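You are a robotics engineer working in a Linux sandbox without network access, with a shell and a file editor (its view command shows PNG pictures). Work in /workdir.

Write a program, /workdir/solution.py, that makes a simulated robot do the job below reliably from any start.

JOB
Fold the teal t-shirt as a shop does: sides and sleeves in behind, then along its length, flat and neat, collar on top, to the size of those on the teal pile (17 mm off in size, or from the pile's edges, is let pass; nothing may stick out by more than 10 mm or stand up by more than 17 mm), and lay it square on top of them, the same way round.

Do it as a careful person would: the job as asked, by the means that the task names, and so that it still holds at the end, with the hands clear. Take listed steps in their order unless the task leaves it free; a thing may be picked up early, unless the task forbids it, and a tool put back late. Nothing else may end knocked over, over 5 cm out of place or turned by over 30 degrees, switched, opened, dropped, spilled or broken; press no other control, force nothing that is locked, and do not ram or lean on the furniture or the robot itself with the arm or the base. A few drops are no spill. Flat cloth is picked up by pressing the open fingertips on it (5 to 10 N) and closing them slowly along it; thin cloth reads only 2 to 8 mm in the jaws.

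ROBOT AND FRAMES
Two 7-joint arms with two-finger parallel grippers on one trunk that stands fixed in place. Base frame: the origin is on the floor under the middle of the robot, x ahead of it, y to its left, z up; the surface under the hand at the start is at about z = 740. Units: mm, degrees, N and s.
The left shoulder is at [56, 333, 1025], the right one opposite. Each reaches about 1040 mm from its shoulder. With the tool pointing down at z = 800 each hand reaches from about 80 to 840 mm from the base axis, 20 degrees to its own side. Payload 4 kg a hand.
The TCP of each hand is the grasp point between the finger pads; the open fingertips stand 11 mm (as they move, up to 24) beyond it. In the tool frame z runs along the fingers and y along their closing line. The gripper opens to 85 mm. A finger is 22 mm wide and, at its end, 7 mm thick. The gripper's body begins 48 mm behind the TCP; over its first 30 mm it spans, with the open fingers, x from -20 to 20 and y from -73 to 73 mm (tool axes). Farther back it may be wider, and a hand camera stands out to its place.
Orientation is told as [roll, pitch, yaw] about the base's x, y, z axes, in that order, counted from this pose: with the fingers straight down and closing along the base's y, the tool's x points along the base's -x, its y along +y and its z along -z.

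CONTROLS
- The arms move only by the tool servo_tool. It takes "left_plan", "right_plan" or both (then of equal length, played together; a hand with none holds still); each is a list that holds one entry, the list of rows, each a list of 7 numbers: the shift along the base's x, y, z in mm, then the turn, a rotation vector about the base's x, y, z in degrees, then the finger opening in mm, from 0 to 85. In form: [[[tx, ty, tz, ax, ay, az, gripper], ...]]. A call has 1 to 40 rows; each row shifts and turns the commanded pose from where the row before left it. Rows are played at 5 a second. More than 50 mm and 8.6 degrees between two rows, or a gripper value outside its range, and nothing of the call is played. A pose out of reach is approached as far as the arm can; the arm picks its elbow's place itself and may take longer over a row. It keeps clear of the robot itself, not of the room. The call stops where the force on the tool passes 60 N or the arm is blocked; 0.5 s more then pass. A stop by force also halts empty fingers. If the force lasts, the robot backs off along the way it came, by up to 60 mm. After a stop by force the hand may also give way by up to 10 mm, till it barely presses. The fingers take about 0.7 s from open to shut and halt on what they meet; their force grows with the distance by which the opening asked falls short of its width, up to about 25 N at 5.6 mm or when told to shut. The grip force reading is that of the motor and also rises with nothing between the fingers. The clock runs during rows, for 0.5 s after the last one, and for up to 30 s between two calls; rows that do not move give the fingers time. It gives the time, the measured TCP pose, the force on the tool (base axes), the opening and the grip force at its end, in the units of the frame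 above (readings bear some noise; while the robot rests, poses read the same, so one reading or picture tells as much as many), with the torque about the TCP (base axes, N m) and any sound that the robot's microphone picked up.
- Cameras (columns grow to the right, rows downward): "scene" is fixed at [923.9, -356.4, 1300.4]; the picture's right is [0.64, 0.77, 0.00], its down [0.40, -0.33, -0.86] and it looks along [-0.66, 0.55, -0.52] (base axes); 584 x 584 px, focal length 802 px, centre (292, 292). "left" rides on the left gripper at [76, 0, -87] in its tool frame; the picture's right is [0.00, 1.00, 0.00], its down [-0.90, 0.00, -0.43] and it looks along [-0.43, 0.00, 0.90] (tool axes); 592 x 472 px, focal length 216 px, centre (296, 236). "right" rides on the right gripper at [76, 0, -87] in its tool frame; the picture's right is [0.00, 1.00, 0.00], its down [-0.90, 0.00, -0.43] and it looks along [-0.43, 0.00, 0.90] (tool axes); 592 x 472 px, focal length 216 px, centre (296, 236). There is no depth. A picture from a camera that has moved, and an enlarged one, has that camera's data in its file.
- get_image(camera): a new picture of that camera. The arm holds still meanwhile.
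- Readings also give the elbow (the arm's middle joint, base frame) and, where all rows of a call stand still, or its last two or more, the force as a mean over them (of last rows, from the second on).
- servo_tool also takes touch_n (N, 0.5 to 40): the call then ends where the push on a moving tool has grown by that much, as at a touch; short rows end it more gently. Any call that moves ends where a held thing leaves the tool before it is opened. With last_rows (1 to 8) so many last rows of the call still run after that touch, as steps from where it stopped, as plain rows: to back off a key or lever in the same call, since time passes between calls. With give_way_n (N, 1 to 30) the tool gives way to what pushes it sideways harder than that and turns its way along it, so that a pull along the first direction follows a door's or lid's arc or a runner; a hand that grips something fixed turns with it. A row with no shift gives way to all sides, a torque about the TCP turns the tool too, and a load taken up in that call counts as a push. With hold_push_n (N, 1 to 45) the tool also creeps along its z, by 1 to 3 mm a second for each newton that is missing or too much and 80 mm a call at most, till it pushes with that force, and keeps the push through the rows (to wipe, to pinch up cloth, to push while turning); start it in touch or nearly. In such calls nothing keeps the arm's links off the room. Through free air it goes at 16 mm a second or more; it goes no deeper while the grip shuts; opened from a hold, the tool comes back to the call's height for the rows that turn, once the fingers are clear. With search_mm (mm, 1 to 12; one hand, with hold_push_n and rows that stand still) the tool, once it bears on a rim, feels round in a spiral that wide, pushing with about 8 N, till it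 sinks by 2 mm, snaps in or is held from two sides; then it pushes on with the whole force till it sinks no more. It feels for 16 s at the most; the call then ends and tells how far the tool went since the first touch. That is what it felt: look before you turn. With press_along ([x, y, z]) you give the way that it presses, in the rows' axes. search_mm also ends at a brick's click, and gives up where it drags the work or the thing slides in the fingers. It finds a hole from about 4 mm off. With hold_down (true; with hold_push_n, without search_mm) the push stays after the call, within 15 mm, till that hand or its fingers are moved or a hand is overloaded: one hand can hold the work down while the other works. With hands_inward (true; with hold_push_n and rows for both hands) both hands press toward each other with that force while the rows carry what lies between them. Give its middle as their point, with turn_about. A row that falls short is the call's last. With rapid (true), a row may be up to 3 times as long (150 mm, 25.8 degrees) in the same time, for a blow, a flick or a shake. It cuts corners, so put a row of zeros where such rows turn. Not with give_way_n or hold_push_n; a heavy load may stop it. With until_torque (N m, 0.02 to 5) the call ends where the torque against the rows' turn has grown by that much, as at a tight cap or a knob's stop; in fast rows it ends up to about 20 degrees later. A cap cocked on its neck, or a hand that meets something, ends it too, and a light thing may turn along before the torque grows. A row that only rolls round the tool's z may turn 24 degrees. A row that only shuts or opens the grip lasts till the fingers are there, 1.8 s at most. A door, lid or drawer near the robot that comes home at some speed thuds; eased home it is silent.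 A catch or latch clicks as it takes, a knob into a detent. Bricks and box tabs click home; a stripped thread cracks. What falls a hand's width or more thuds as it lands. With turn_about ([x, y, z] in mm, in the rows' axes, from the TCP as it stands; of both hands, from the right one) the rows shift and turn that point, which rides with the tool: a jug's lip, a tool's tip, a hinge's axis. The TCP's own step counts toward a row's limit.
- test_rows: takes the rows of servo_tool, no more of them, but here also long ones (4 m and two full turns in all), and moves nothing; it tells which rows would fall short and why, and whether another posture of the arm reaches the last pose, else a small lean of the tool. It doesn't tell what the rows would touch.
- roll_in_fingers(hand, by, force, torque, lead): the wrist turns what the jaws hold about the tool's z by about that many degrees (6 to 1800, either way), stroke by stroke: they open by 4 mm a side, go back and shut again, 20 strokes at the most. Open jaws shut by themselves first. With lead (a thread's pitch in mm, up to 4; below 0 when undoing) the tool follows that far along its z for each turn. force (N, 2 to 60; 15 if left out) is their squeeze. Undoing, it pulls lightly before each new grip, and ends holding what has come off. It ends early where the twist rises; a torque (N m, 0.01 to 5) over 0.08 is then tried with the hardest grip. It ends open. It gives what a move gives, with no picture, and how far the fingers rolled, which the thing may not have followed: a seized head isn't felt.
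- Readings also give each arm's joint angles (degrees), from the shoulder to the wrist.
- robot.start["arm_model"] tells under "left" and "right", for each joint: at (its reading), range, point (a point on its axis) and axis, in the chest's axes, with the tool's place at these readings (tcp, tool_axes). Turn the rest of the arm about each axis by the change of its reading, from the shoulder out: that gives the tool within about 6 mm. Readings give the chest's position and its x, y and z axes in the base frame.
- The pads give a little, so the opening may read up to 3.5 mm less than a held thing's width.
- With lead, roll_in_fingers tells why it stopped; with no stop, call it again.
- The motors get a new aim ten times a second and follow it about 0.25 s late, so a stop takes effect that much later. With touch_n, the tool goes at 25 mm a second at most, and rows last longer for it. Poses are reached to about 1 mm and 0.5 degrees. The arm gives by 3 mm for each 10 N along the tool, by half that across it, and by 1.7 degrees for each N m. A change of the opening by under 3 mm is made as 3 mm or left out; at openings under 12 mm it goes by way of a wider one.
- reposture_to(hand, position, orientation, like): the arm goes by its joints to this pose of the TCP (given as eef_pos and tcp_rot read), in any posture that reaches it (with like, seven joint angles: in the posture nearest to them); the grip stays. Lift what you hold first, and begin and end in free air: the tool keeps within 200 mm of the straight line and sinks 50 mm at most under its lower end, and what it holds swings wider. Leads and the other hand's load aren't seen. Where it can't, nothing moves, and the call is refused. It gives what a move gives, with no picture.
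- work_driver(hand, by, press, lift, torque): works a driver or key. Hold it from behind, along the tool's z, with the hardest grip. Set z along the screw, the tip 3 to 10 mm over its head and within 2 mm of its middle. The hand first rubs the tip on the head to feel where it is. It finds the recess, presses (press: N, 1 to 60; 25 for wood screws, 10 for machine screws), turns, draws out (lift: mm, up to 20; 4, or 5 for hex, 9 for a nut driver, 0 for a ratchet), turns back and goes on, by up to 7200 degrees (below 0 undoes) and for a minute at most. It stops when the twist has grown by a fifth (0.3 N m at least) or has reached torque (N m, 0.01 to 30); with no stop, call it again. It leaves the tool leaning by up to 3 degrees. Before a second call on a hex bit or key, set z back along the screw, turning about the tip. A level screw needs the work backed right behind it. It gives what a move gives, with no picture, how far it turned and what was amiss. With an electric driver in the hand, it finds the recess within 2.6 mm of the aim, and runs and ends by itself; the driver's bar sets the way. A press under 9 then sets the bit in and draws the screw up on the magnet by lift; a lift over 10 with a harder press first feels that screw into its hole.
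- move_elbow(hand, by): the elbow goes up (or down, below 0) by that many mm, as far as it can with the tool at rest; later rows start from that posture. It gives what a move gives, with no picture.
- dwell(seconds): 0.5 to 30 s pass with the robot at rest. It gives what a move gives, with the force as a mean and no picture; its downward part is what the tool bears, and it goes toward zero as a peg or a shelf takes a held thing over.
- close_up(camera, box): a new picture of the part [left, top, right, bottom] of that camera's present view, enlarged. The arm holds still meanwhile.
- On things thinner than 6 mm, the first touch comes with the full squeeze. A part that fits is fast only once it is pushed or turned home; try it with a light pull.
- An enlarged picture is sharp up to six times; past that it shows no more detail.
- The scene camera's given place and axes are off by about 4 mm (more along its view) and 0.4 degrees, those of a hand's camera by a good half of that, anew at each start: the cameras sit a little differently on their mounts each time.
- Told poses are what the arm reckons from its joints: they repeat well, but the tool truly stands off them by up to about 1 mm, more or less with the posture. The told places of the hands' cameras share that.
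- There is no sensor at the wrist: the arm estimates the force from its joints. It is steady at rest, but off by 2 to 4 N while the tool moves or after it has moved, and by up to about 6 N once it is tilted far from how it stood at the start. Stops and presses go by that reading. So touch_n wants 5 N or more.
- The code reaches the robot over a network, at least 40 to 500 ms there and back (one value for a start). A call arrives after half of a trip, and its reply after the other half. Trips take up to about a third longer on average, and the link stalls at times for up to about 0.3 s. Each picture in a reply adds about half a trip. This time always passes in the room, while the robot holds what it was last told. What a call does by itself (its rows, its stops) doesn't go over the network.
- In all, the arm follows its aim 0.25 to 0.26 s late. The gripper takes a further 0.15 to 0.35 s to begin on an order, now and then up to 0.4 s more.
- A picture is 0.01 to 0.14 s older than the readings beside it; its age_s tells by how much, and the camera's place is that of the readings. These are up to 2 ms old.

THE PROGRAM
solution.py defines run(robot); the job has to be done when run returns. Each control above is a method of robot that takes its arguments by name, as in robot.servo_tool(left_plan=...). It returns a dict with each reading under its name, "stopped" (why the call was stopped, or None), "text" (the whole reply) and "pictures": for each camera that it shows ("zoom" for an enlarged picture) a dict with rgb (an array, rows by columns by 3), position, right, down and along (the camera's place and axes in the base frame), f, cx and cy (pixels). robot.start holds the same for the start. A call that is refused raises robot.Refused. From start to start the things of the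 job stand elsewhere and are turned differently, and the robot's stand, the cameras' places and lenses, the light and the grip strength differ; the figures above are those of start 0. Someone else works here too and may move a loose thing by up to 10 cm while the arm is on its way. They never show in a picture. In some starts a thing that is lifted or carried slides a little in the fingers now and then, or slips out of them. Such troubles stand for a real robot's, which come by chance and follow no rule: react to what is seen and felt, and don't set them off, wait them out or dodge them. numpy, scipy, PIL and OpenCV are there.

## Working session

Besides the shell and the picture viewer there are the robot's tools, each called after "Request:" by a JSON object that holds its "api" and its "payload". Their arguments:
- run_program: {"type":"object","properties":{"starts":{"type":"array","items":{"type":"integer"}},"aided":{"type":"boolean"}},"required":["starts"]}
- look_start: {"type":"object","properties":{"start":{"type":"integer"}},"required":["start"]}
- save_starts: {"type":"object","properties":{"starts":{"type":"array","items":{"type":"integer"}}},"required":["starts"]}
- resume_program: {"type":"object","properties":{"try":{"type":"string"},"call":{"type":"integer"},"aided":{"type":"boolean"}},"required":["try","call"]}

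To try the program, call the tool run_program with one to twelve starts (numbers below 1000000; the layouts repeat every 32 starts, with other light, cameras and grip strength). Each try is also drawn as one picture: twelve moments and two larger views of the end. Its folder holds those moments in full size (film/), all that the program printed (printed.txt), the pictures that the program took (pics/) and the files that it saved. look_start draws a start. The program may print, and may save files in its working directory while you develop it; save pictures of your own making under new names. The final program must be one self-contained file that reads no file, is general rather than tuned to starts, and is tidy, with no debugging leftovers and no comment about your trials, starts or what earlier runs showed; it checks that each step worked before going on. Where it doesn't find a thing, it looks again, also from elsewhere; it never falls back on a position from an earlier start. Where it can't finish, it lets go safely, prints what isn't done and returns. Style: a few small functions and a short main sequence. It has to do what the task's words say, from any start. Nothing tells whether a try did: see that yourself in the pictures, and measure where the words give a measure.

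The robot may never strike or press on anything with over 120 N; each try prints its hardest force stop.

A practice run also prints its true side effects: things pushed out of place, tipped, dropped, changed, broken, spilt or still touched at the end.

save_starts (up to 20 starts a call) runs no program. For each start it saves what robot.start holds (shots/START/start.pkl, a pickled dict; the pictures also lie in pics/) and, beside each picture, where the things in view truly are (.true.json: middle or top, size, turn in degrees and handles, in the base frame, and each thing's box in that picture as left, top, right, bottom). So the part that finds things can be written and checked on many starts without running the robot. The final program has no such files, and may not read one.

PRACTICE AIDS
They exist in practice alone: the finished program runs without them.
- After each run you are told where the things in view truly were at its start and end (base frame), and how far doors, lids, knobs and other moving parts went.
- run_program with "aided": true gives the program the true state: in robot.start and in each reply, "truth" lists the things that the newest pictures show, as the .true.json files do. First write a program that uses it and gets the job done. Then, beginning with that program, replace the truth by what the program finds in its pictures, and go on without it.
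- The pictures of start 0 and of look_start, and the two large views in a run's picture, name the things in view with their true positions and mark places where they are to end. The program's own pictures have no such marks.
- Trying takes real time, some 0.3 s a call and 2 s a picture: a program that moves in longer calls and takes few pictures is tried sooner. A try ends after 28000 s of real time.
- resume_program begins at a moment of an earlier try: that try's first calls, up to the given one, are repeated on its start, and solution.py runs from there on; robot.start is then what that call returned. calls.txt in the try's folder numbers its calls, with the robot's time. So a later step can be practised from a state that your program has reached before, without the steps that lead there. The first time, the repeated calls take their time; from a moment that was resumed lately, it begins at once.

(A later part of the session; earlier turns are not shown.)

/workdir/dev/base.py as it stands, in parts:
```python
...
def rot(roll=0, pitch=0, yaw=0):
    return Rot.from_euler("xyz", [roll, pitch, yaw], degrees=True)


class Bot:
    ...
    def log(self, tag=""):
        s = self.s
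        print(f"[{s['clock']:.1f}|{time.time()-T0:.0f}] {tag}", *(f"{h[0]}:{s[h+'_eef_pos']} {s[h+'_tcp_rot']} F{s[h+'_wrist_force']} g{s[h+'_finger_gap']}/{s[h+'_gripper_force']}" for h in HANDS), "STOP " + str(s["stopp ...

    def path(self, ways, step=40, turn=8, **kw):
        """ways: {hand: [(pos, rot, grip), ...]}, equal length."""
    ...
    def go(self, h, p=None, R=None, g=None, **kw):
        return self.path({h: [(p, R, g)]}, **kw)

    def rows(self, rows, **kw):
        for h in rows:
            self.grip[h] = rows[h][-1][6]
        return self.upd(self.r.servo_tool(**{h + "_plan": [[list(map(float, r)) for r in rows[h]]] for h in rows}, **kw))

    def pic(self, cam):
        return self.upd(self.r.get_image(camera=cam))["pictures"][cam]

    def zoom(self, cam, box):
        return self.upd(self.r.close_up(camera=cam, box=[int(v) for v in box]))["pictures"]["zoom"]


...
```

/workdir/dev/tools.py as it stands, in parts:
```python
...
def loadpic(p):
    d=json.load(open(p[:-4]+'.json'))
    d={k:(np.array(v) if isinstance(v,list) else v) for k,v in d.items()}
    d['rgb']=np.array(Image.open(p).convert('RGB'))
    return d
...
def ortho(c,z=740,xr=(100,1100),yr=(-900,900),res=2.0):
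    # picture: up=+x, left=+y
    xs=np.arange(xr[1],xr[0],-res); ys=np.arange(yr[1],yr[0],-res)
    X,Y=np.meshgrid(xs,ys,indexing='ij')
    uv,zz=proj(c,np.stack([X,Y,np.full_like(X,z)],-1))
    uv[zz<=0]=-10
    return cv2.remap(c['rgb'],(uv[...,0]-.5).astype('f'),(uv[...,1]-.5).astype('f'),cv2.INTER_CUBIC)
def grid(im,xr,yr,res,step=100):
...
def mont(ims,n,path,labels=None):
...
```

Request:
{"api": "run_program", "payload": {"starts": [9], "aided": true}}

```text
start 9: the program ran to its end; ended at 21 s after 16 calls; force stops 0; side effects: party tee is still touched; picture: runs/004_start9/film.png
truly, at the start (base frame, mm): teal t-shirt middle [480.0, 50.0, 764.0], its own corners (two of the hem, then the upper outer ends) [[476.0, 80.0, 741.0], [462.0, 59.0, 741.0], [499.0, -1.0, 741.0], [401.0, 73.0, 747.0]], the middle of its top edge [541.0, 44.0, 750.0], 23% lying open; folded teal t-shirt middle [544.0, -399.0, 792.0], turned -85.0 degrees; folded teal t-shirt middle [551.0, -389.0, 771.0], turned -83.0 degrees; folded teal t-shirt middle [547.0, -398.0, 750.0], turned -86.0 degrees
truly, at the end (base frame, mm): teal t-shirt middle [483.0, 117.0, 1076.0], its own corners (two of the hem, then the upper outer ends) [[491.0, 134.0, 1071.0], [492.0, 114.0, 949.0], [494.0, 62.0, 984.0], [409.0, 127.0, 1053.0]], the middle of its top edge [553.0, 106.0, 1059.0], 14% lying open; folded teal t-shirt middle [544.0, -399.0, 792.0], turned -85.0 degrees; folded teal t-shirt middle [551.0, -389.0, 771.0], turned -83.0 degrees; folded teal t-shirt middle [547.0, -398.0, 750.0], turned -86.0 degrees
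999.9] [0.1, -0.1, -0.1] F[0.2, -0.2, 0.1] g85.1/0.0 
[12.7|15] over heap l:[479.6, 50.3, 880.6] [0.0, 0.0, 0.0] F[-0.7, 0.5, -0.7] g85.1/0.1 r:[619.6, -399.1, 999.8] [0.1, -0.1, -0.1] F[0.0, -0.3, 0.3] g85.1/0.1 
[14.6|21] in heap l:[480.5, 50.4, 790.1] [0.0, 0.0, -0.1] F[-0.6, 0.0, 0.1] g85.1/0.3 r:[619.6, -399.2, 999.9] [0.1, -0.1, -0.1] F[0.1, -0.1, 0.2] g85.1/0.1 
[17.8|51] shut l:[480.5, 50.5, 790.9] [-0.3, 0.0, -0.2] F[-0.2, -0.6, 1.9] g10.1/21.7 r:[619.5, -399.2, 999.9] [0.1, -0.1, -0.1] F[0.1, -0.1, 0.1] g85.1/0.0 
clock: 17.8
left_eef_pos: [480.5, 50.5, 790.9]
left_tcp_rot: [-0.3, 0.0, -0.2]
left_wrist_force: [-0.2, -0.6, 1.9]
left_mean force: [-0.5, -0.3, 1.0]
left_wrist_torque: [-0.11, -0.07, 0.1]
left_finger_gap: 10.1
left_gripper_force: 21.7
left_joint angles: [16.1, 47.5, -28.8, 92.7, 28.7, 47.1, 123.4]
left_elbow: [357.9, 249.9, 1311.0]
right_eef_pos: [619.5, -399.2, 999.9]
right_tcp_rot: [0.1, -0.1, -0.1]
right_wrist_force: [0.1, -0.1, 0.1]
right_mean force: [0.14, 0.0, 0.21]
right_wrist_torque: [-0.04, 0.07, -0.02]
right_finger_gap: 85.1
right_gripper_force: 0.0
right_joint angles: [-27.6, 44.2, -46.6, 61.2, 30.5, 85.6, 167.8]
right_elbow: [314.1, -470.9, 1330.0]
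left joints allow a turn about the tool's z of: [80.0, -360.0]
chest position: [0.1, 0.3, 1024.9]
chest axes: [[1.0, 0.0, 0.0], [0.0, 1.0, 0.0], [0.0, 0.0, 1.0]]
[21.1|83] lift l:[480.1, 119.7, 1142.1] [0.2, -0.1, 0.3] F[-0.5, 1.3, 0.0] g10.1/21.3 r:[532.8, -337.1, 1030.5] [8.7, -24.8, 50.9] F[0.9, -1.0, 0.6] g85.1/0.0 
clock: 21.1
left_eef_pos: [480.1, 119.7, 1142.1]
left_tcp_rot: [0.2, -0.1, 0.3]
left_wrist_force: [-0.5, 1.3, 0.0]
left_wrist_torque: [-0.33, -0.08, -0.1]
left_finger_gap: 10.1
left_gripper_force: 21.3
left_joint angles: [5.9, 26.0, -38.1, 60.4, 16.1, 98.3, 141.0]
left_elbow: [241.1, 318.0, 1405.1]
right_eef_pos: [532.8, -337.1, 1030.5]
right_tcp_rot: [8.7, -24.8, 50.9]
right_wrist_force: [0.9, -1.0, 0.6]
right_wrist_torque: [0.17, 0.06, 0.18]
right_finger_gap: 85.1
right_gripper_force: 0.0
right_joint angles: [-39.8, 86.5, -142.5, 87.8, 77.5, 117.3, 175.3]
right_elbow: [372.0, -612.0, 1054.9]
right hand out of reach, approached as far as the arm can: row 9 (row 9: joint 6, 7 at its end (1 is at the shoulder); short by 11.0 mm and 7.0 degrees)
left joints allow a turn about the tool's z of: [40.0, -340.0]
right joints allow a turn about the tool's z of: [360.0, 0.0]
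chest position: [0.1, 0.3, 1024.9]
chest axes: [[1.0, 0.0, 0.0], [0.0, 1.0, 0.0], [0.0, 0.0, 1.0]]
```

```bash
cd /workdir; ls runs/004_start9 runs/004_start9/*/; cut -c1-150 runs/004_start9/calls.txt; grep '^\[' runs/004_start9/printed.txt | cut -c1-130; grep -A30 'touch' runs/004_start9/printed.txt | head -5;  grep dict_keys runs/004_start9/printed.txt; grep '^(' runs/004_start9/printed.txt
```

```text
runs/004_start9:
calls.txt
film
film.png
pics
printed.txt
solution.py

runs/004_start9/film/:
00_0s.png
01_0s.png
02_5s.png
03_5s.png
04_13s.png
05_13s.png
06_18s.png
07_18s.png
08_21s.png
09_21s.png
10_21s.png
11_21s.png

runs/004_start9/pics/:
000_left.json
000_left.png
000_right.json
000_right.png
000_scene.json
000_scene.png
002_left.json
002_left.png
003_zoom.json
003_zoom.png
004_right.json
004_right.png
005_zoom.json
005_zoom.png
013_left.json
013_left.png
017_right.json
017_right.png
018_left.json
018_left.png
019_scene.json
019_scene.png
1 1.8 s servo_tool
2 1.8 s get_image
3 1.9 s close_up
4 2.0 s get_image
5 2.1 s close_up
6 5.2 s servo_tool
7 7.9 s servo_tool
8 10.0 s servo_tool
9 12.7 s servo_tool
10 14.6 s servo_tool
11 14.7 s get_image
12 17.8 s servo_tool
13 21.1 s servo_tool
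14 21.1 s get_image
15 21.2 s get_image
16 21.3 s get_image
[0.0|0] start l:[502.5, 207.5, 1048.7] [0.0, 0.0, -0.1] F[0.0, 0.0, 0.0] g85.1/0.1 r:[502.1, -208.8, 1026.7] [0.1, -0.1, -0.1] F[0
[1.8|2] over l:[556.0, 50.2, 999.7] [0.2, 0.0, 0.0] F[-1.2, 1.9, 0.9] g85.1/0.1 r:[619.7, -398.9, 1000.1] [0.3, 0.0, 0.0] F[0.5, -
[1.8|3] pic l:[556.0, 50.2, 999.7] [0.2, 0.0, 0.0] F[-1.2, 1.9, 0.9] g85.1/0.1 r:[619.7, -398.9, 1000.1] [0.3, 0.0, 0.0] F[0.5, -0
[1.8|4] zoom l:[556.0, 50.2, 999.7] [0.2, 0.0, 0.0] F[-1.2, 1.9, 0.9] g85.1/0.1 r:[619.7, -398.9, 1000.1] [0.3, 0.0, 0.0] F[0.5, -
[5.2|8] down l:[480.1, 300.3, 790.1] [0.0, 0.0, 0.0] F[-1.9, -0.3, 0.1] g85.1/0.0 r:[619.7, -399.0, 999.9] [0.1, -0.1, 0.0] F[0.4,
[7.9|11] touch l:[480.1, 299.4, 750.8] [0.0, 0.0, -0.1] F[-1.1, 0.5, 1.8] g85.1/0.1 r:[619.5, -399.2, 999.9] [0.1, -0.1, -0.1] F[0
[10.0|13] up l:[480.7, 301.0, 879.0] [0.0, 0.0, 0.0] F[-0.7, 0.3, 0.4] g85.1/0.1 r:[619.5, -399.2, 999.9] [0.1, -0.1, -0.1] F[0.2,
[12.7|15] over heap l:[479.6, 50.3, 880.6] [0.0, 0.0, 0.0] F[-0.7, 0.5, -0.7] g85.1/0.1 r:[619.6, -399.1, 999.8] [0.1, -0.1, -0.1]
[14.6|21] in heap l:[480.5, 50.4, 790.1] [0.0, 0.0, -0.1] F[-0.6, 0.0, 0.1] g85.1/0.3 r:[619.6, -399.2, 999.9] [0.1, -0.1, -0.1] F
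[17.8|51] shut l:[480.5, 50.5, 790.9] [-0.3, 0.0, -0.2] F[-0.2, -0.6, 1.9] g10.1/21.7 r:[619.5, -399.2, 999.9] [0.1, -0.1, -0.1] F
[21.1|83] lift l:[480.1, 119.7, 1142.1] [0.2, -0.1, 0.3] F[-0.5, 1.3, 0.0] g10.1/21.3 r:[532.8, -337.1, 1030.5] [8.7, -24.8, 50.9]
[7.9|11] touch l:[480.1, 299.4, 750.8] [0.0, 0.0, -0.1] F[-1.1, 0.5, 1.8] g85.1/0.1 r:[619.5, -399.2, 999.9] [0.1, -0.1, -0.1] F[0.2, -0.4, 0.3] g85.1/0.0 STOP stopped in row 10 (left hand): the force on the tool changed by as much as was asked; the commanded pose now lies on the row's line, as far along as the tool got
clock: 7.9
left_eef_pos: [480.1, 299.4, 750.8]
left_tcp_rot: [0.0, 0.0, -0.1]
left_wrist_force: [-1.1, 0.5, 1.8]
chest axes: [[1.0, -0.0001, 0.0], [0.0001, 1.0, -0.0001], [0.0, 0.0001, 1.0]] dict_keys(['stopped', 'text', 'clock', 'left_eef_pos', 'left_tcp_rot', 'left_wrist_force', 'left_wrist_torque', 'left_finger_gap', 'left_gripper_force', 'left_joint angles', 'left_elbow', 'right_eef_pos', 'right_tcp_rot', 'right_wrist_force', 'right_wrist_torque', 'right_finger_gap', 'right_gripper_force', 'right_joint angles', 'right_elbow', "left joints allow a turn about the tool's z of", "right joints allow a turn about the tool's z of", 'chest position', 'chest axes', 'truth', 'pictures']) dict_keys([])
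(472, 592, 3) 457.5 298.1 455.1
```

View /workdir/runs/004_start9/film.png

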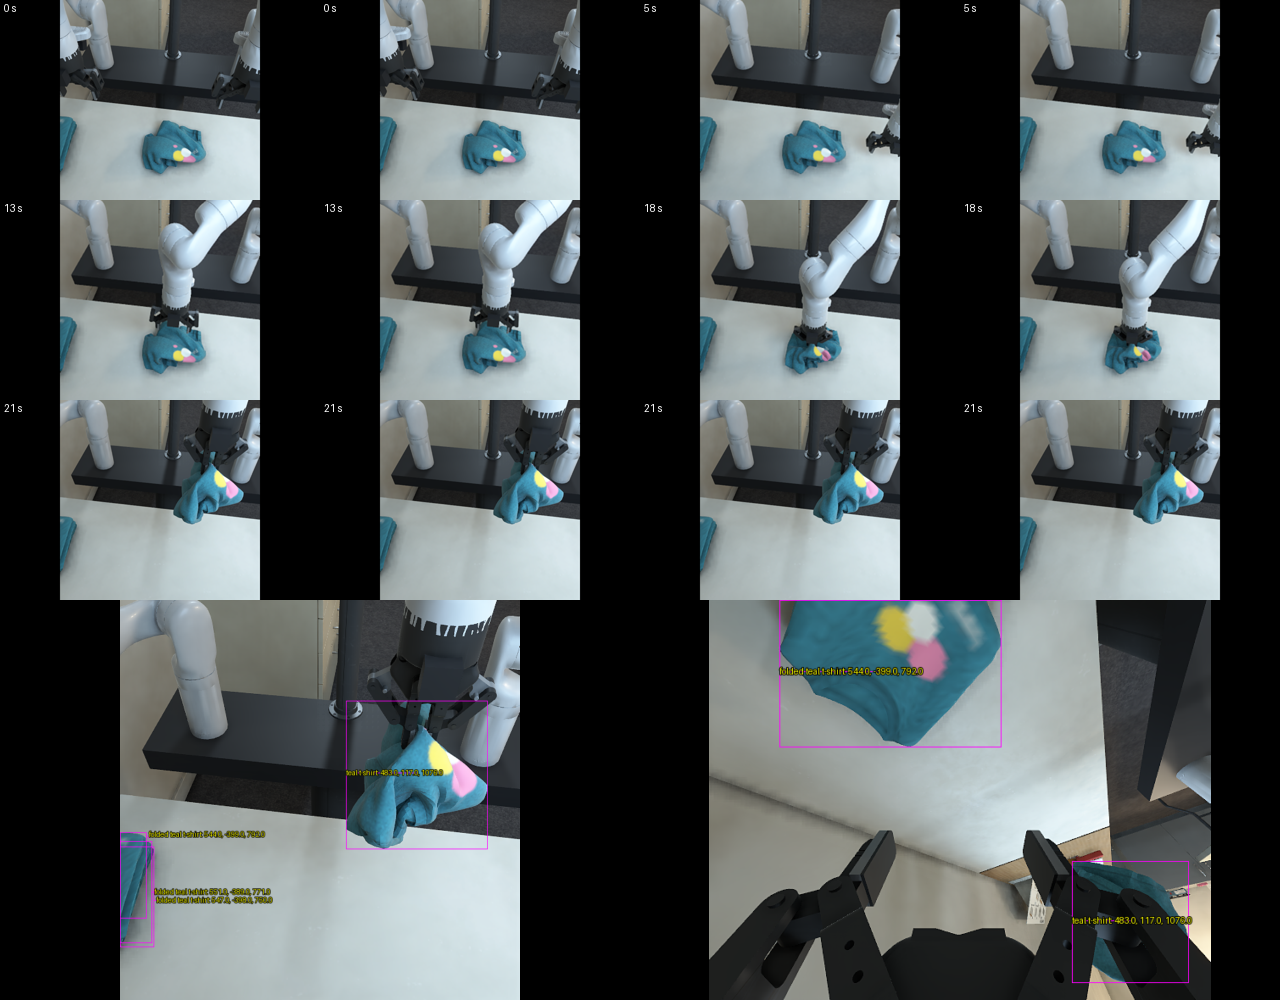

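```bash
cd /workdir; cat > /tmp/a.py <<'E'
import sys; sys.path.insert(0,'/workdir/dev')
from tools import *
R='runs/004_start9/pics/'
a=ortho(loadpic(R+'003_zoom.png'),770,(330,630),(-100,200),.45)
b=ortho(loadpic(R+'005_zoom.png'),802,(394,694),(-550,-250),.45)
mont([grid(a,(330,630),(-100,200),.45,50),grid(b,(394,694),(-550,-250),.45,50),loadpic(R+'013_left.png')['rgb'],loadpic(R+'019_scene.png')['rgb']],2,'/tmp/o.jpg')
E
python3 /tmp/a.py
```

```text
(no output)
```

View /tmp/o.jpg

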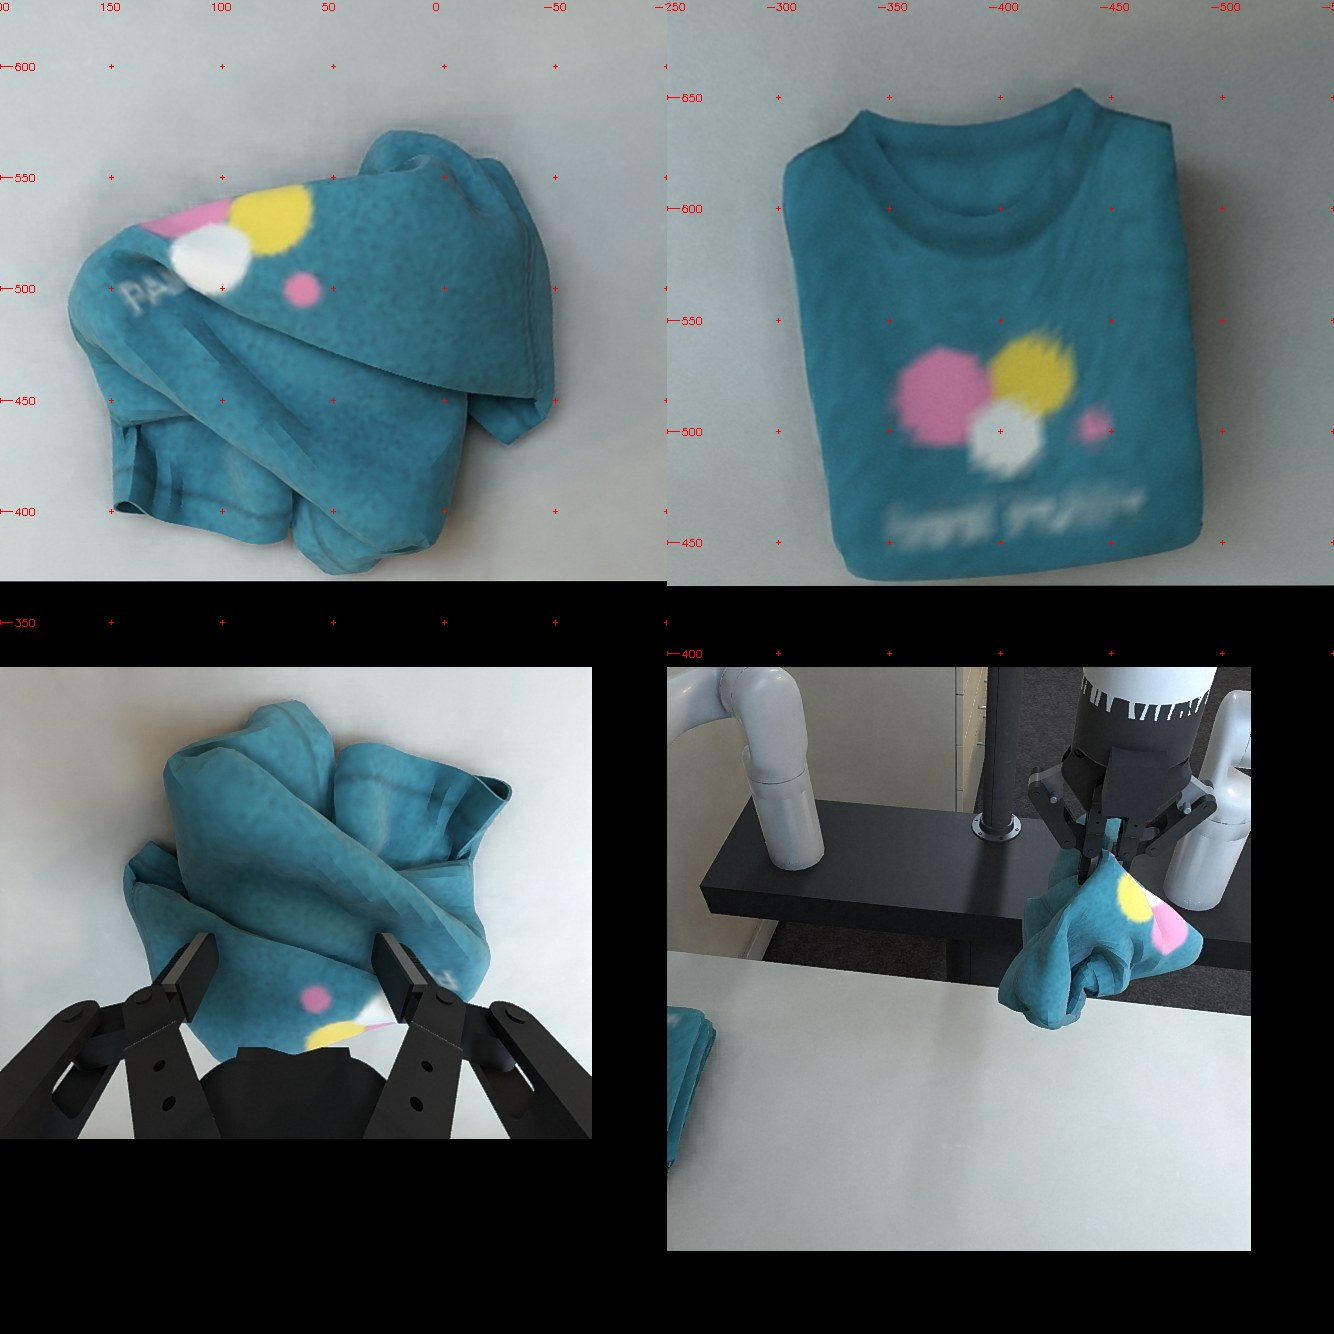

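```bash
cd /workdir; which gcc g++ cc clang; python3 -c "import numba" ; python3 -c "import torch"; python3 -c "import matplotlib; print('mpl')"; python3 -c "import skimage"; cat >> dev/base.py <<'E'


def tool(yaw, tilt=0, toward=0):
    """Tool turned by yaw, then leaned so that its fingers point `tilt` degrees toward the heading `toward`."""
    a = np.radians(toward)
    return Rot.from_rotvec(np.array([np.sin(a), -np.cos(a), 0]) * tilt, degrees=True) * rot(0, 0, yaw)


def shirt(b):
    t = [t for t in b.s["truth"] if t["name"] == "teal t-shirt"]
    return t[0] if t else None


def tell(b):
    t = shirt(b)
    if t:
        print("   TRUE", {k: t[k] for k in ("own_corners", "neck", "top_z", "lies_open")})


def heap_frame(b):
    t = shirt(b)
    P = np.array(t["own_corners"] + [t["neck"], t["centre"]])[:, :2] @ [1, 1j]
    Q = np.array([[476, 80], [462, 59], [499, -1], [401, 73], [541, 44], [480, 50]]) @ [1, 1j]
    k = np.sum((P - P.mean()) * np.conj(Q - Q.mean())); k /= abs(k)
    def f(x, y):
        w = (x + 1j * y - Q.mean()) * k + P.mean()
        return np.array([w.real, w.imag])
    return f, np.degrees(np.angle(k))
E
cat > dev/e2.py <<'E'


def run(robot):
    b = Bot(robot)
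    f, ang = heap_frame(b)
    b.path({"left": [([500, 380, 1000], tool(90), 85), ([500, 380, 900], tool(180), 85)], "right": [([500, -300, 1100], tool(-90), 85), ([520, -300, 1150], tool(-180, 25), 85)]})
    b.log("turned")
    if abs(shirt(b)["centre"][0] - 480) < 2:
        for g in (85, 60, 40, 20, 0):
            b.go("left", [500, 380, 775], tool(180), g)
            b.go("left", [500, 380, 735], touch_n=6, step=3); b.log(f"touch {g}")
        b.go("left", [500, 380, 800], tool(180), 40)
        b.go("left", [500, 380, 765], tool(180), 40)
        b.rows({"left": [[0] * 6 + [40]] * 3}, hold_push_n=7); b.log("push")
        b.rows({"left": [[0] * 6 + [g] for g in (32, 24, 16, 8, 0, 0)]}, hold_push_n=7); b.log("push shut")
        b.go("left", [500, 380, 850], tool(180), 40)
    p = f(408, 110)
    b.path({"left": [([*p, 860], tool(180 + ang), 40), ([*p, 785], None, 40)]}); b.log("above")
    b.pic("left")
    b.rows({"left": [[0, 0, -8, 0, 0, 0, 40]] * 2 + [[0] * 6 + [40]] * 2}, hold_push_n=7); b.log("push")
    b.pic("left")
    b.rows({"left": [[0] * 6 + [g] for g in (32, 24, 16, 8, 0, 0)]}, hold_push_n=7); b.log("push shut")
    b.pic("left")
    b.path({"left": [([*p, 900], None, 0), ([550, 50, 1380], tool(180, 65, -40), 0)], "right": [(None, None, None), ([500, -420, 1100], tool(-90, 50, 90), 85)]}, step=45); b.log("lift")
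    b.pic("right"); b.pic("scene"); tell(b)
    b.path({"left": [([550, -50, 1300], tool(180, 55, -40), 0), ([520, 480, 790], tool(180), 0)], "right": [(None, None, None), ([500, -50, 1150], tool(-180, 25), 85)]}, step=45); b.log("laid")
    b.pic("right"); b.pic("scene"); tell(b)
    b.zoom("right", [0, 0, 400, 320])
E
cat dev/base.py dev/e2.py > solution.py
```

```text
which: no gcc in (/usr/local/sbin:/usr/local/bin:/usr/sbin:/usr/bin:/sbin:/bin)
which: no g++ in (/usr/local/sbin:/usr/local/bin:/usr/sbin:/usr/bin:/sbin:/bin)
which: no cc in (/usr/local/sbin:/usr/local/bin:/usr/sbin:/usr/bin:/sbin:/bin)
which: no clang in (/usr/local/sbin:/usr/local/bin:/usr/sbin:/usr/bin:/sbin:/bin)
Traceback (most recent call last):
  File "<string>", line 1, in <module>
    import numba
ModuleNotFoundError: No module named 'numba'
Traceback (most recent call last):
  File "<string>", line 1, in <module>
    import torch
ModuleNotFoundError: No module named 'torch'
Traceback (most recent call last):
  File "<string>", line 1, in <module>
    import matplotlib; print('mpl')
    ^^^^^^^^^^^^^^^^^
ModuleNotFoundError: No module named 'matplotlib'
Traceback (most recent call last):
  File "<string>", line 1, in <module>
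    import skimage
ModuleNotFoundError: No module named 'skimage'
```

Request:
{"api": "run_program", "payload": {"starts": [9,2,22], "aided": true}}

```text
start 9: the program ran to its end; ended at 51 s after 29 calls; force stops 0; side effects: party tee is still touched; picture: runs/005_start9/film.png
truly, at the start (base frame, mm): teal t-shirt middle [480.0, 50.0, 764.0], its own corners (two of the hem, then the upper outer ends) [[476.0, 80.0, 741.0], [462.0, 59.0, 741.0], [499.0, -1.0, 741.0], [401.0, 73.0, 747.0]], the middle of its top edge [541.0, 44.0, 750.0], 23% lying open; folded teal t-shirt middle [544.0, -399.0, 792.0], turned -85.0 degrees; folded teal t-shirt middle [551.0, -389.0, 771.0], turned -83.0 degrees; folded teal t-shirt middle [547.0, -398.0, 750.0], turned -86.0 degrees
truly, at the end (base frame, mm): teal t-shirt middle [548.0, 270.0, 759.0], its own corners (two of the hem, then the upper outer ends) [[650.0, 232.0, 742.0], [531.0, 152.0, 742.0], [566.0, 89.0, 741.0], [504.0, 460.0, 748.0]], the middle of its top edge [625.0, 275.0, 749.0], 33% lying open
] [-0.2, 24.9, -179.7] F[0.5, -0.3, -0.8] g85.1/0.0 STOP stopped in row 7 (left hand): the force on the tool changed by as much as was asked; the commanded pose now lies on the row's line, as far along as the tool got
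[19.0|20] touch 20 l:[500.5, 380.1, 764.2] [0.0, 0.0, -179.9] F[-0.3, 0.4, 2.2] g20.3/0.1 r:[520.0, -299.8, 1150.4] [-0.2, 24.9, -179.7] F[0.9, -0.5, -0.5] g85.1/0.1 STOP stopped in row 6 (left hand): the force on the tool changed by as much as was asked; the commanded pose now lies on the row's line, as far along as the tool got
[22.1|23] touch 0 l:[499.5, 380.0, 764.1] [-0.1, 0.3, 179.6] F[0.1, 0.3, 1.2] g0.0/17.1 r:[520.0, -299.8, 1150.4] [-0.2, 24.9, -179.7] F[0.8, -0.7, -0.7] g85.1/0.1 STOP stopped in row 6 (left hand): the force on the tool changed by as much as was asked; the commanded pose now lies on the row's line, as far along as the tool got
[25.2|28] push l:[499.4, 380.5, 762.4] [0.0, 0.0, -179.9] F[-1.0, -1.3, 6.2] g40.1/0.1 r:[520.0, -299.9, 1150.4] [-0.2, 24.9, -179.7] F[0.3, -0.7, -0.6] g85.1/0.0 
[28.8|32] push shut l:[499.9, 380.2, 763.8] [0.0, 0.1, -179.8] F[-0.8, -0.8, 8.0] g0.0/15.7 r:[519.9, -299.9, 1150.4] [-0.2, 24.9, -179.7] F[0.7, -1.0, -0.5] g85.1/0.1 
[32.7|37] above l:[407.6, 109.1, 784.5] [0.0, -0.2, -179.9] F[-0.1, 0.8, 0.3] g40.1/0.1 r:[520.0, -299.8, 1150.4] [-0.2, 24.9, -179.7] F[1.1, -0.6, -0.4] g85.1/0.0 
[34.1|48] push l:[408.4, 109.2, 764.7] [0.2, 0.0, -179.8] F[-2.8, 0.0, 9.5] g40.5/0.4 r:[519.9, -299.8, 1150.4] [-0.2, 24.9, -179.7] F[1.1, -0.4, -0.4] g85.1/0.1 
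[41.4|113] push shut l:[409.1, 109.6, 766.8] [0.4, 0.3, -179.6] F[-1.2, -0.2, 6.1] g6.8/4.3 r:[520.0, -299.8, 1150.4] [-0.2, 24.9, -179.7] F[1.2, -0.4, -0.4] g85.1/0.0 
[45.6|146] lift l:[547.0, 50.6, 1370.1] [51.9, 43.3, -158.0] F[2.3, 0.1, -2.5] g6.1/3.1 r:[498.6, -417.4, 1100.7] [-0.1, 49.6, -91.4] F[0.8, -2.5, 0.4] g85.1/0.1 STOP stopped in row 15 (right hand): the arm was blocked; the commanded pose is now the measured one
   TRUE {'own_corners': [[674.0, 52.0, 1087.0], [502.0, 85.0, 929.0], [585.0, 22.0, 935.0], [570.0, 30.0, 1335.0]], 'neck': [620.0, -4.0, 1149.0], 'top_z': 1372.0, 'lies_open': 0.12}
[51.1|185] laid l:[519.1, 480.5, 789.7] [-0.2, 0.2, 179.7] F[-2.1, -0.4, 0.6] g5.5/2.9 r:[500.9, -50.1, 1150.2] [-0.3, 25.0, 179.7] F[0.0, -1.7, 0.7] g85.1/0.0 
   TRUE {'own_corners': [[650.0, 232.0, 742.0], [531.0, 152.0, 742.0], [566.0, 89.0, 741.0], [504.0, 461.0, 748.0]], 'neck': [625.0, 275.0, 749.0], 'top_z': 796.0, 'lies_open': 0.33}

start 2: the program ran to its end; ended at 27 s after 14 calls; force stops 1, the hardest at 60 N; side effects: party tee is still touched; picture: runs/005_start2/film.png
truly, at the start (base frame, mm): teal t-shirt middle [536.0, 100.0, 764.0], its own corners (two of the hem, then the upper outer ends) [[535.0, 131.0, 741.0], [519.0, 111.0, 741.0], [550.0, 48.0, 741.0], [460.0, 131.0, 747.0]], the middle of its top edge [596.0, 89.0, 750.0], 23% lying open; folded teal t-shirt middle [489.0, -298.0, 792.0], turned -80.0 degrees; folded teal t-shirt middle [495.0, -287.0, 771.0], turned -79.0 degrees; folded teal t-shirt middle [491.0, -294.0, 750.0], turned -81.0 degrees
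truly, at the end (base frame, mm): teal t-shirt middle [550.0, 277.0, 755.0], its own corners (two of the hem, then the upper outer ends) [[527.0, 276.0, 742.0], [473.0, 72.0, 743.0], [565.0, 122.0, 741.0], [505.0, 453.0, 760.0]], the middle of its top edge [595.0, 295.0, 742.0], 39% lying open; folded teal t-shirt middle [489.0, -298.0, 792.0], turned -80.0 degrees
[5.5|7] turned l:[500.9, 379.8, 901.6] [0.0, -0.1, -179.9] F[2.7, 1.0, 1.4] g85.1/0.0 r:[520.6, -299.6, 1150.0] [-0.1, 24.8, -180.0] F[-0.1, -1.0, -1.9] g85.1/0.1 
[7.8|11] above l:[469.8, 166.9, 784.2] [-0.1, 0.0, 174.4] F[2.2, 0.4, -0.7] g40.0/0.1 r:[520.5, -299.6, 1150.1] [-0.1, 24.8, -179.9] F[-0.1, -1.5, -0.5] g85.1/0.0 
[9.4|21] push l:[469.9, 167.4, 764.6] [0.0, 0.1, 174.4] F[-0.9, -0.2, 8.7] g40.5/1.4 r:[520.4, -299.7, 1150.1] [-0.1, 24.8, -179.9] F[-0.1, -1.7, -0.7] g85.1/0.1 
[17.4|84] push shut l:[471.0, 166.6, 766.2] [0.1, 0.4, 174.3] F[1.0, 0.3, 7.0] g7.9/3.0 r:[520.4, -299.7, 1150.0] [-0.1, 24.8, -179.9] F[-0.1, -1.7, -0.9] g85.1/0.0 
[21.5|116] lift l:[531.8, 76.6, 1278.4] [38.4, 36.9, -167.7] F[1.2, 0.2, -0.9] g4.0/22.9 r:[503.5, -392.6, 1111.1] [-4.4, 45.0, -112.6] F[-1.1, 0.4, 0.7] g85.1/0.0 STOP stopped in row 14 (right hand): the force on the tool passed its limit at 60 N (the readings are from after the stop); the commanded pose is now the measured one
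   TRUE {'own_corners': [[628.0, 24.0, 986.0], [569.0, 186.0, 837.0], [504.0, 68.0, 838.0], [540.0, 42.0, 1242.0]], 'neck': [610.0, 24.0, 1057.0], 'top_z': 1278.0, 'lies_open': 0.14}
[26.7|154] laid l:[520.2, 479.8, 786.8] [-0.2, -0.4, 180.0] F[1.9, 0.3, 0.7] g4.0/22.5 r:[500.0, -50.6, 1149.9] [-0.1, 24.9, 179.6] F[0.0, -0.2, -1.2] g85.1/0.1 
   TRUE {'own_corners': [[527.0, 276.0, 742.0], [473.0, 72.0, 743.0], [565.0, 122.0, 741.0], [504.0, 453.0, 760.0]], 'neck': [595.0, 295.0, 742.0], 'top_z': 786.0, 'lies_open': 0.39}

start 22: the program ran to its end; ended at 32 s after 14 calls; force stops 0; side effects: party tee is still touched; picture: runs/005_start22/film.png
truly, at the start (base frame, mm): teal t-shirt middle [482.0, -40.0, 764.0], its own corners (two of the hem, then the upper outer ends) [[470.0, -11.0, 741.0], [461.0, -35.0, 741.0], [511.0, -85.0, 741.0], [399.0, -35.0, 747.0]], the middle of its top edge [542.0, -32.0, 750.0], 23% lying open; folded teal t-shirt middle [618.0, -333.0, 792.0], turned -94.0 degrees; folded teal t-shirt middle [624.0, -331.0, 771.0], turned -93.0 degrees; folded teal t-shirt middle [618.0, -338.0, 750.0], turned -96.0 degrees
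truly, at the end (base frame, mm): teal t-shirt middle [541.0, 276.0, 760.0], its own corners (two of the hem, then the upper outer ends) [[648.0, 241.0, 742.0], [524.0, 245.0, 742.0], [534.0, 72.0, 741.0], [504.0, 453.0, 765.0]], the middle of its top edge [622.0, 281.0, 759.0], 32% lying open
[5.5|7] turned l:[499.8, 379.5, 899.7] [0.1, -0.2, 179.8] F[-0.8, 0.3, 1.9] g85.1/0.0 r:[521.2, -300.2, 1151.0] [0.0, 25.1, -179.9] F[-1.3, 0.4, -0.4] g85.1/0.0 
[8.7|12] above l:[398.3, 2.2, 785.2] [-0.2, 0.1, -166.9] F[-0.7, 0.0, 2.1] g40.3/0.1 r:[521.1, -300.2, 1151.0] [0.1, 25.1, -179.7] F[-0.8, -0.5, 0.3] g85.1/0.0 
[10.6|23] push l:[398.3, 2.7, 771.2] [-0.1, 0.1, -166.9] F[-1.6, -0.4, 2.7] g40.3/0.0 r:[521.2, -300.2, 1151.0] [0.1, 25.1, -179.7] F[-0.8, -0.5, 0.3] g85.1/0.1 
[20.3|91] push shut l:[398.7, 2.3, 766.4] [-0.1, 0.6, -166.8] F[-1.4, 0.3, 7.4] g5.1/5.7 r:[521.1, -300.2, 1151.0] [0.1, 25.1, -179.7] F[-0.8, -0.5, 0.3] g85.1/0.1 
[25.0|126] lift l:[547.4, 49.8, 1373.1] [53.2, 43.4, -157.3] F[-2.4, -1.3, 0.7] g4.8/4.3 r:[499.2, -418.3, 1101.5] [0.1, 49.5, -91.5] F[-6.9, 0.7, 1.9] g85.1/0.0 STOP stopped in row 15 (right hand): the arm was blocked; the commanded pose is now the measured one
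   TRUE {'own_corners': [[654.0, 98.0, 1082.0], [513.0, 43.0, 929.0], [594.0, -21.0, 943.0], [561.0, 16.0, 1341.0]], 'neck': [639.0, 28.0, 1155.0], 'top_z': 1376.0, 'lies_open': 0.12}
[31.0|166] laid l:[519.1, 479.7, 788.7] [0.1, -0.4, 179.9] F[0.1, 0.2, -0.5] g4.5/4.1 r:[498.9, -49.7, 1151.5] [0.0, 25.2, 179.8] F[-1.7, 0.4, -0.1] g85.1/0.0 
   TRUE {'own_corners': [[648.0, 241.0, 742.0], [524.0, 245.0, 742.0], [534.0, 72.0, 741.0], [504.0, 453.0, 765.0]], 'neck': [622.0, 281.0, 759.0], 'top_z': 795.0, 'lies_open': 0.32}
```

```bash
cd /workdir; ls runs; for r in runs/*_start{9,2,22}; do [ $r = runs/004_start9 ] || { echo $r; cut -c1-210 $r/printed.txt; }; done
```

```text
002_start1
004_start9
005_start2
005_start22
005_start9
runs/005_start9
[5.4|7] turned l:[499.8, 379.9, 899.3] [0.0, -0.2, -179.7] F[-1.1, 0.4, 0.6] g85.1/0.1 r:[519.7, -299.9, 1150.3] [-0.3, 24.9, -179.9] F[0.2, -0.4, -1.2] g85.1/0.0 
[9.4|11] touch 85 l:[500.1, 379.8, 750.7] [0.0, 0.1, 179.7] F[-0.6, 0.4, 2.6] g85.1/0.5 r:[520.0, -299.8, 1150.4] [-0.2, 24.9, -179.7] F[0.5, -0.4, -0.6] g85.1/0.0 STOP stopped in row 10 (left hand): the force 
[12.7|14] touch 60 l:[500.1, 380.5, 758.7] [0.0, 0.0, -179.9] F[-1.2, 1.0, 0.4] g60.4/0.0 r:[520.1, -299.8, 1150.3] [-0.2, 24.9, -179.7] F[0.7, -0.7, -0.7] g85.1/0.0 STOP stopped in row 8 (left hand): the force
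[15.9|17] touch 40 l:[499.4, 380.2, 762.5] [0.0, -0.1, -179.9] F[-1.0, 1.3, 1.0] g40.5/0.0 r:[520.0, -299.8, 1150.4] [-0.2, 24.9, -179.7] F[0.5, -0.3, -0.8] g85.1/0.0 STOP stopped in row 7 (left hand): the forc
[19.0|20] touch 20 l:[500.5, 380.1, 764.2] [0.0, 0.0, -179.9] F[-0.3, 0.4, 2.2] g20.3/0.1 r:[520.0, -299.8, 1150.4] [-0.2, 24.9, -179.7] F[0.9, -0.5, -0.5] g85.1/0.1 STOP stopped in row 6 (left hand): the force
[22.1|23] touch 0 l:[499.5, 380.0, 764.1] [-0.1, 0.3, 179.6] F[0.1, 0.3, 1.2] g0.0/17.1 r:[520.0, -299.8, 1150.4] [-0.2, 24.9, -179.7] F[0.8, -0.7, -0.7] g85.1/0.1 STOP stopped in row 6 (left hand): the force o
[25.2|28] push l:[499.4, 380.5, 762.4] [0.0, 0.0, -179.9] F[-1.0, -1.3, 6.2] g40.1/0.1 r:[520.0, -299.9, 1150.4] [-0.2, 24.9, -179.7] F[0.3, -0.7, -0.6] g85.1/0.0 
[28.8|32] push shut l:[499.9, 380.2, 763.8] [0.0, 0.1, -179.8] F[-0.8, -0.8, 8.0] g0.0/15.7 r:[519.9, -299.9, 1150.4] [-0.2, 24.9, -179.7] F[0.7, -1.0, -0.5] g85.1/0.1 
[32.7|37] above l:[407.6, 109.1, 784.5] [0.0, -0.2, -179.9] F[-0.1, 0.8, 0.3] g40.1/0.1 r:[520.0, -299.8, 1150.4] [-0.2, 24.9, -179.7] F[1.1, -0.6, -0.4] g85.1/0.0 
[34.1|48] push l:[408.4, 109.2, 764.7] [0.2, 0.0, -179.8] F[-2.8, 0.0, 9.5] g40.5/0.4 r:[519.9, -299.8, 1150.4] [-0.2, 24.9, -179.7] F[1.1, -0.4, -0.4] g85.1/0.1 
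[41.4|113] push shut l:[409.1, 109.6, 766.8] [0.4, 0.3, -179.6] F[-1.2, -0.2, 6.1] g6.8/4.3 r:[520.0, -299.8, 1150.4] [-0.2, 24.9, -179.7] F[1.2, -0.4, -0.4] g85.1/0.0 
[45.6|146] lift l:[547.0, 50.6, 1370.1] [51.9, 43.3, -158.0] F[2.3, 0.1, -2.5] g6.1/3.1 r:[498.6, -417.4, 1100.7] [-0.1, 49.6, -91.4] F[0.8, -2.5, 0.4] g85.1/0.1 STOP stopped in row 15 (right hand): the arm was
   TRUE {'own_corners': [[674.0, 52.0, 1087.0], [502.0, 85.0, 929.0], [585.0, 22.0, 935.0], [570.0, 30.0, 1335.0]], 'neck': [620.0, -4.0, 1149.0], 'top_z': 1372.0, 'lies_open': 0.12}
[51.1|185] laid l:[519.1, 480.5, 789.7] [-0.2, 0.2, 179.7] F[-2.1, -0.4, 0.6] g5.5/2.9 r:[500.9, -50.1, 1150.2] [-0.3, 25.0, 179.7] F[0.0, -1.7, 0.7] g85.1/0.0 
   TRUE {'own_corners': [[650.0, 232.0, 742.0], [531.0, 152.0, 742.0], [566.0, 89.0, 741.0], [504.0, 461.0, 748.0]], 'neck': [625.0, 275.0, 749.0], 'top_z': 796.0, 'lies_open': 0.33}
runs/005_start2
[5.5|7] turned l:[500.9, 379.8, 901.6] [0.0, -0.1, -179.9] F[2.7, 1.0, 1.4] g85.1/0.0 r:[520.6, -299.6, 1150.0] [-0.1, 24.8, -180.0] F[-0.1, -1.0, -1.9] g85.1/0.1 
[7.8|11] above l:[469.8, 166.9, 784.2] [-0.1, 0.0, 174.4] F[2.2, 0.4, -0.7] g40.0/0.1 r:[520.5, -299.6, 1150.1] [-0.1, 24.8, -179.9] F[-0.1, -1.5, -0.5] g85.1/0.0 
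[9.4|21] push l:[469.9, 167.4, 764.6] [0.0, 0.1, 174.4] F[-0.9, -0.2, 8.7] g40.5/1.4 r:[520.4, -299.7, 1150.1] [-0.1, 24.8, -179.9] F[-0.1, -1.7, -0.7] g85.1/0.1 
[17.4|84] push shut l:[471.0, 166.6, 766.2] [0.1, 0.4, 174.3] F[1.0, 0.3, 7.0] g7.9/3.0 r:[520.4, -299.7, 1150.0] [-0.1, 24.8, -179.9] F[-0.1, -1.7, -0.9] g85.1/0.0 
[21.5|116] lift l:[531.8, 76.6, 1278.4] [38.4, 36.9, -167.7] F[1.2, 0.2, -0.9] g4.0/22.9 r:[503.5, -392.6, 1111.1] [-4.4, 45.0, -112.6] F[-1.1, 0.4, 0.7] g85.1/0.0 STOP stopped in row 14 (right hand): the force
   TRUE {'own_corners': [[628.0, 24.0, 986.0], [569.0, 186.0, 837.0], [504.0, 68.0, 838.0], [540.0, 42.0, 1242.0]], 'neck': [610.0, 24.0, 1057.0], 'top_z': 1278.0, 'lies_open': 0.14}
[26.7|154] laid l:[520.2, 479.8, 786.8] [-0.2, -0.4, 180.0] F[1.9, 0.3, 0.7] g4.0/22.5 r:[500.0, -50.6, 1149.9] [-0.1, 24.9, 179.6] F[0.0, -0.2, -1.2] g85.1/0.1 
   TRUE {'own_corners': [[527.0, 276.0, 742.0], [473.0, 72.0, 743.0], [565.0, 122.0, 741.0], [504.0, 453.0, 760.0]], 'neck': [595.0, 295.0, 742.0], 'top_z': 786.0, 'lies_open': 0.39}
runs/005_start22
[5.5|7] turned l:[499.8, 379.5, 899.7] [0.1, -0.2, 179.8] F[-0.8, 0.3, 1.9] g85.1/0.0 r:[521.2, -300.2, 1151.0] [0.0, 25.1, -179.9] F[-1.3, 0.4, -0.4] g85.1/0.0 
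[8.7|12] above l:[398.3, 2.2, 785.2] [-0.2, 0.1, -166.9] F[-0.7, 0.0, 2.1] g40.3/0.1 r:[521.1, -300.2, 1151.0] [0.1, 25.1, -179.7] F[-0.8, -0.5, 0.3] g85.1/0.0 
[10.6|23] push l:[398.3, 2.7, 771.2] [-0.1, 0.1, -166.9] F[-1.6, -0.4, 2.7] g40.3/0.0 r:[521.2, -300.2, 1151.0] [0.1, 25.1, -179.7] F[-0.8, -0.5, 0.3] g85.1/0.1 
[20.3|91] push shut l:[398.7, 2.3, 766.4] [-0.1, 0.6, -166.8] F[-1.4, 0.3, 7.4] g5.1/5.7 r:[521.1, -300.2, 1151.0] [0.1, 25.1, -179.7] F[-0.8, -0.5, 0.3] g85.1/0.1 
[25.0|126] lift l:[547.4, 49.8, 1373.1] [53.2, 43.4, -157.3] F[-2.4, -1.3, 0.7] g4.8/4.3 r:[499.2, -418.3, 1101.5] [0.1, 49.5, -91.5] F[-6.9, 0.7, 1.9] g85.1/0.0 STOP stopped in row 15 (right hand): the arm was
   TRUE {'own_corners': [[654.0, 98.0, 1082.0], [513.0, 43.0, 929.0], [594.0, -21.0, 943.0], [561.0, 16.0, 1341.0]], 'neck': [639.0, 28.0, 1155.0], 'top_z': 1376.0, 'lies_open': 0.12}
[31.0|166] laid l:[519.1, 479.7, 788.7] [0.1, -0.4, 179.9] F[0.1, 0.2, -0.5] g4.5/4.1 r:[498.9, -49.7, 1151.5] [0.0, 25.2, 179.8] F[-1.7, 0.4, -0.1] g85.1/0.0 
   TRUE {'own_corners': [[648.0, 241.0, 742.0], [524.0, 245.0, 742.0], [534.0, 72.0, 741.0], [504.0, 453.0, 765.0]], 'neck': [622.0, 281.0, 759.0], 'top_z': 795.0, 'lies_open': 0.32}
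```

```bash
cd /workdir; ls runs/005_start9/pics | grep png | tr '\n' ' '; cat > /tmp/a.py <<'E'
import sys; sys.path.insert(0,'/workdir/dev')
from tools import *
ims=[]
for s in (9,2,22):
    fs=[f for f in sorted(glob.glob(f'runs/005_start{s}/pics/*.png')) if '/000_' not in f]
    ims+=[cv2.resize(loadpic(fs[i])['rgb'],(444,354),interpolation=cv2.INTER_AREA) for i in (1,2,3)]
    ims.append(grid(ortho(loadpic(fs[5]),745,(350,750),(0,500),1.13),(350,750),(0,500),1.13))
mont(ims,4,'/tmp/o.jpg')
E
python3 /tmp/a.py
```

```text
000_left.png 000_right.png 000_scene.png 023_left.png 026_left.png 029_left.png 031_right.png 032_scene.png 035_right.png 036_scene.png 037_zoom.png 
```

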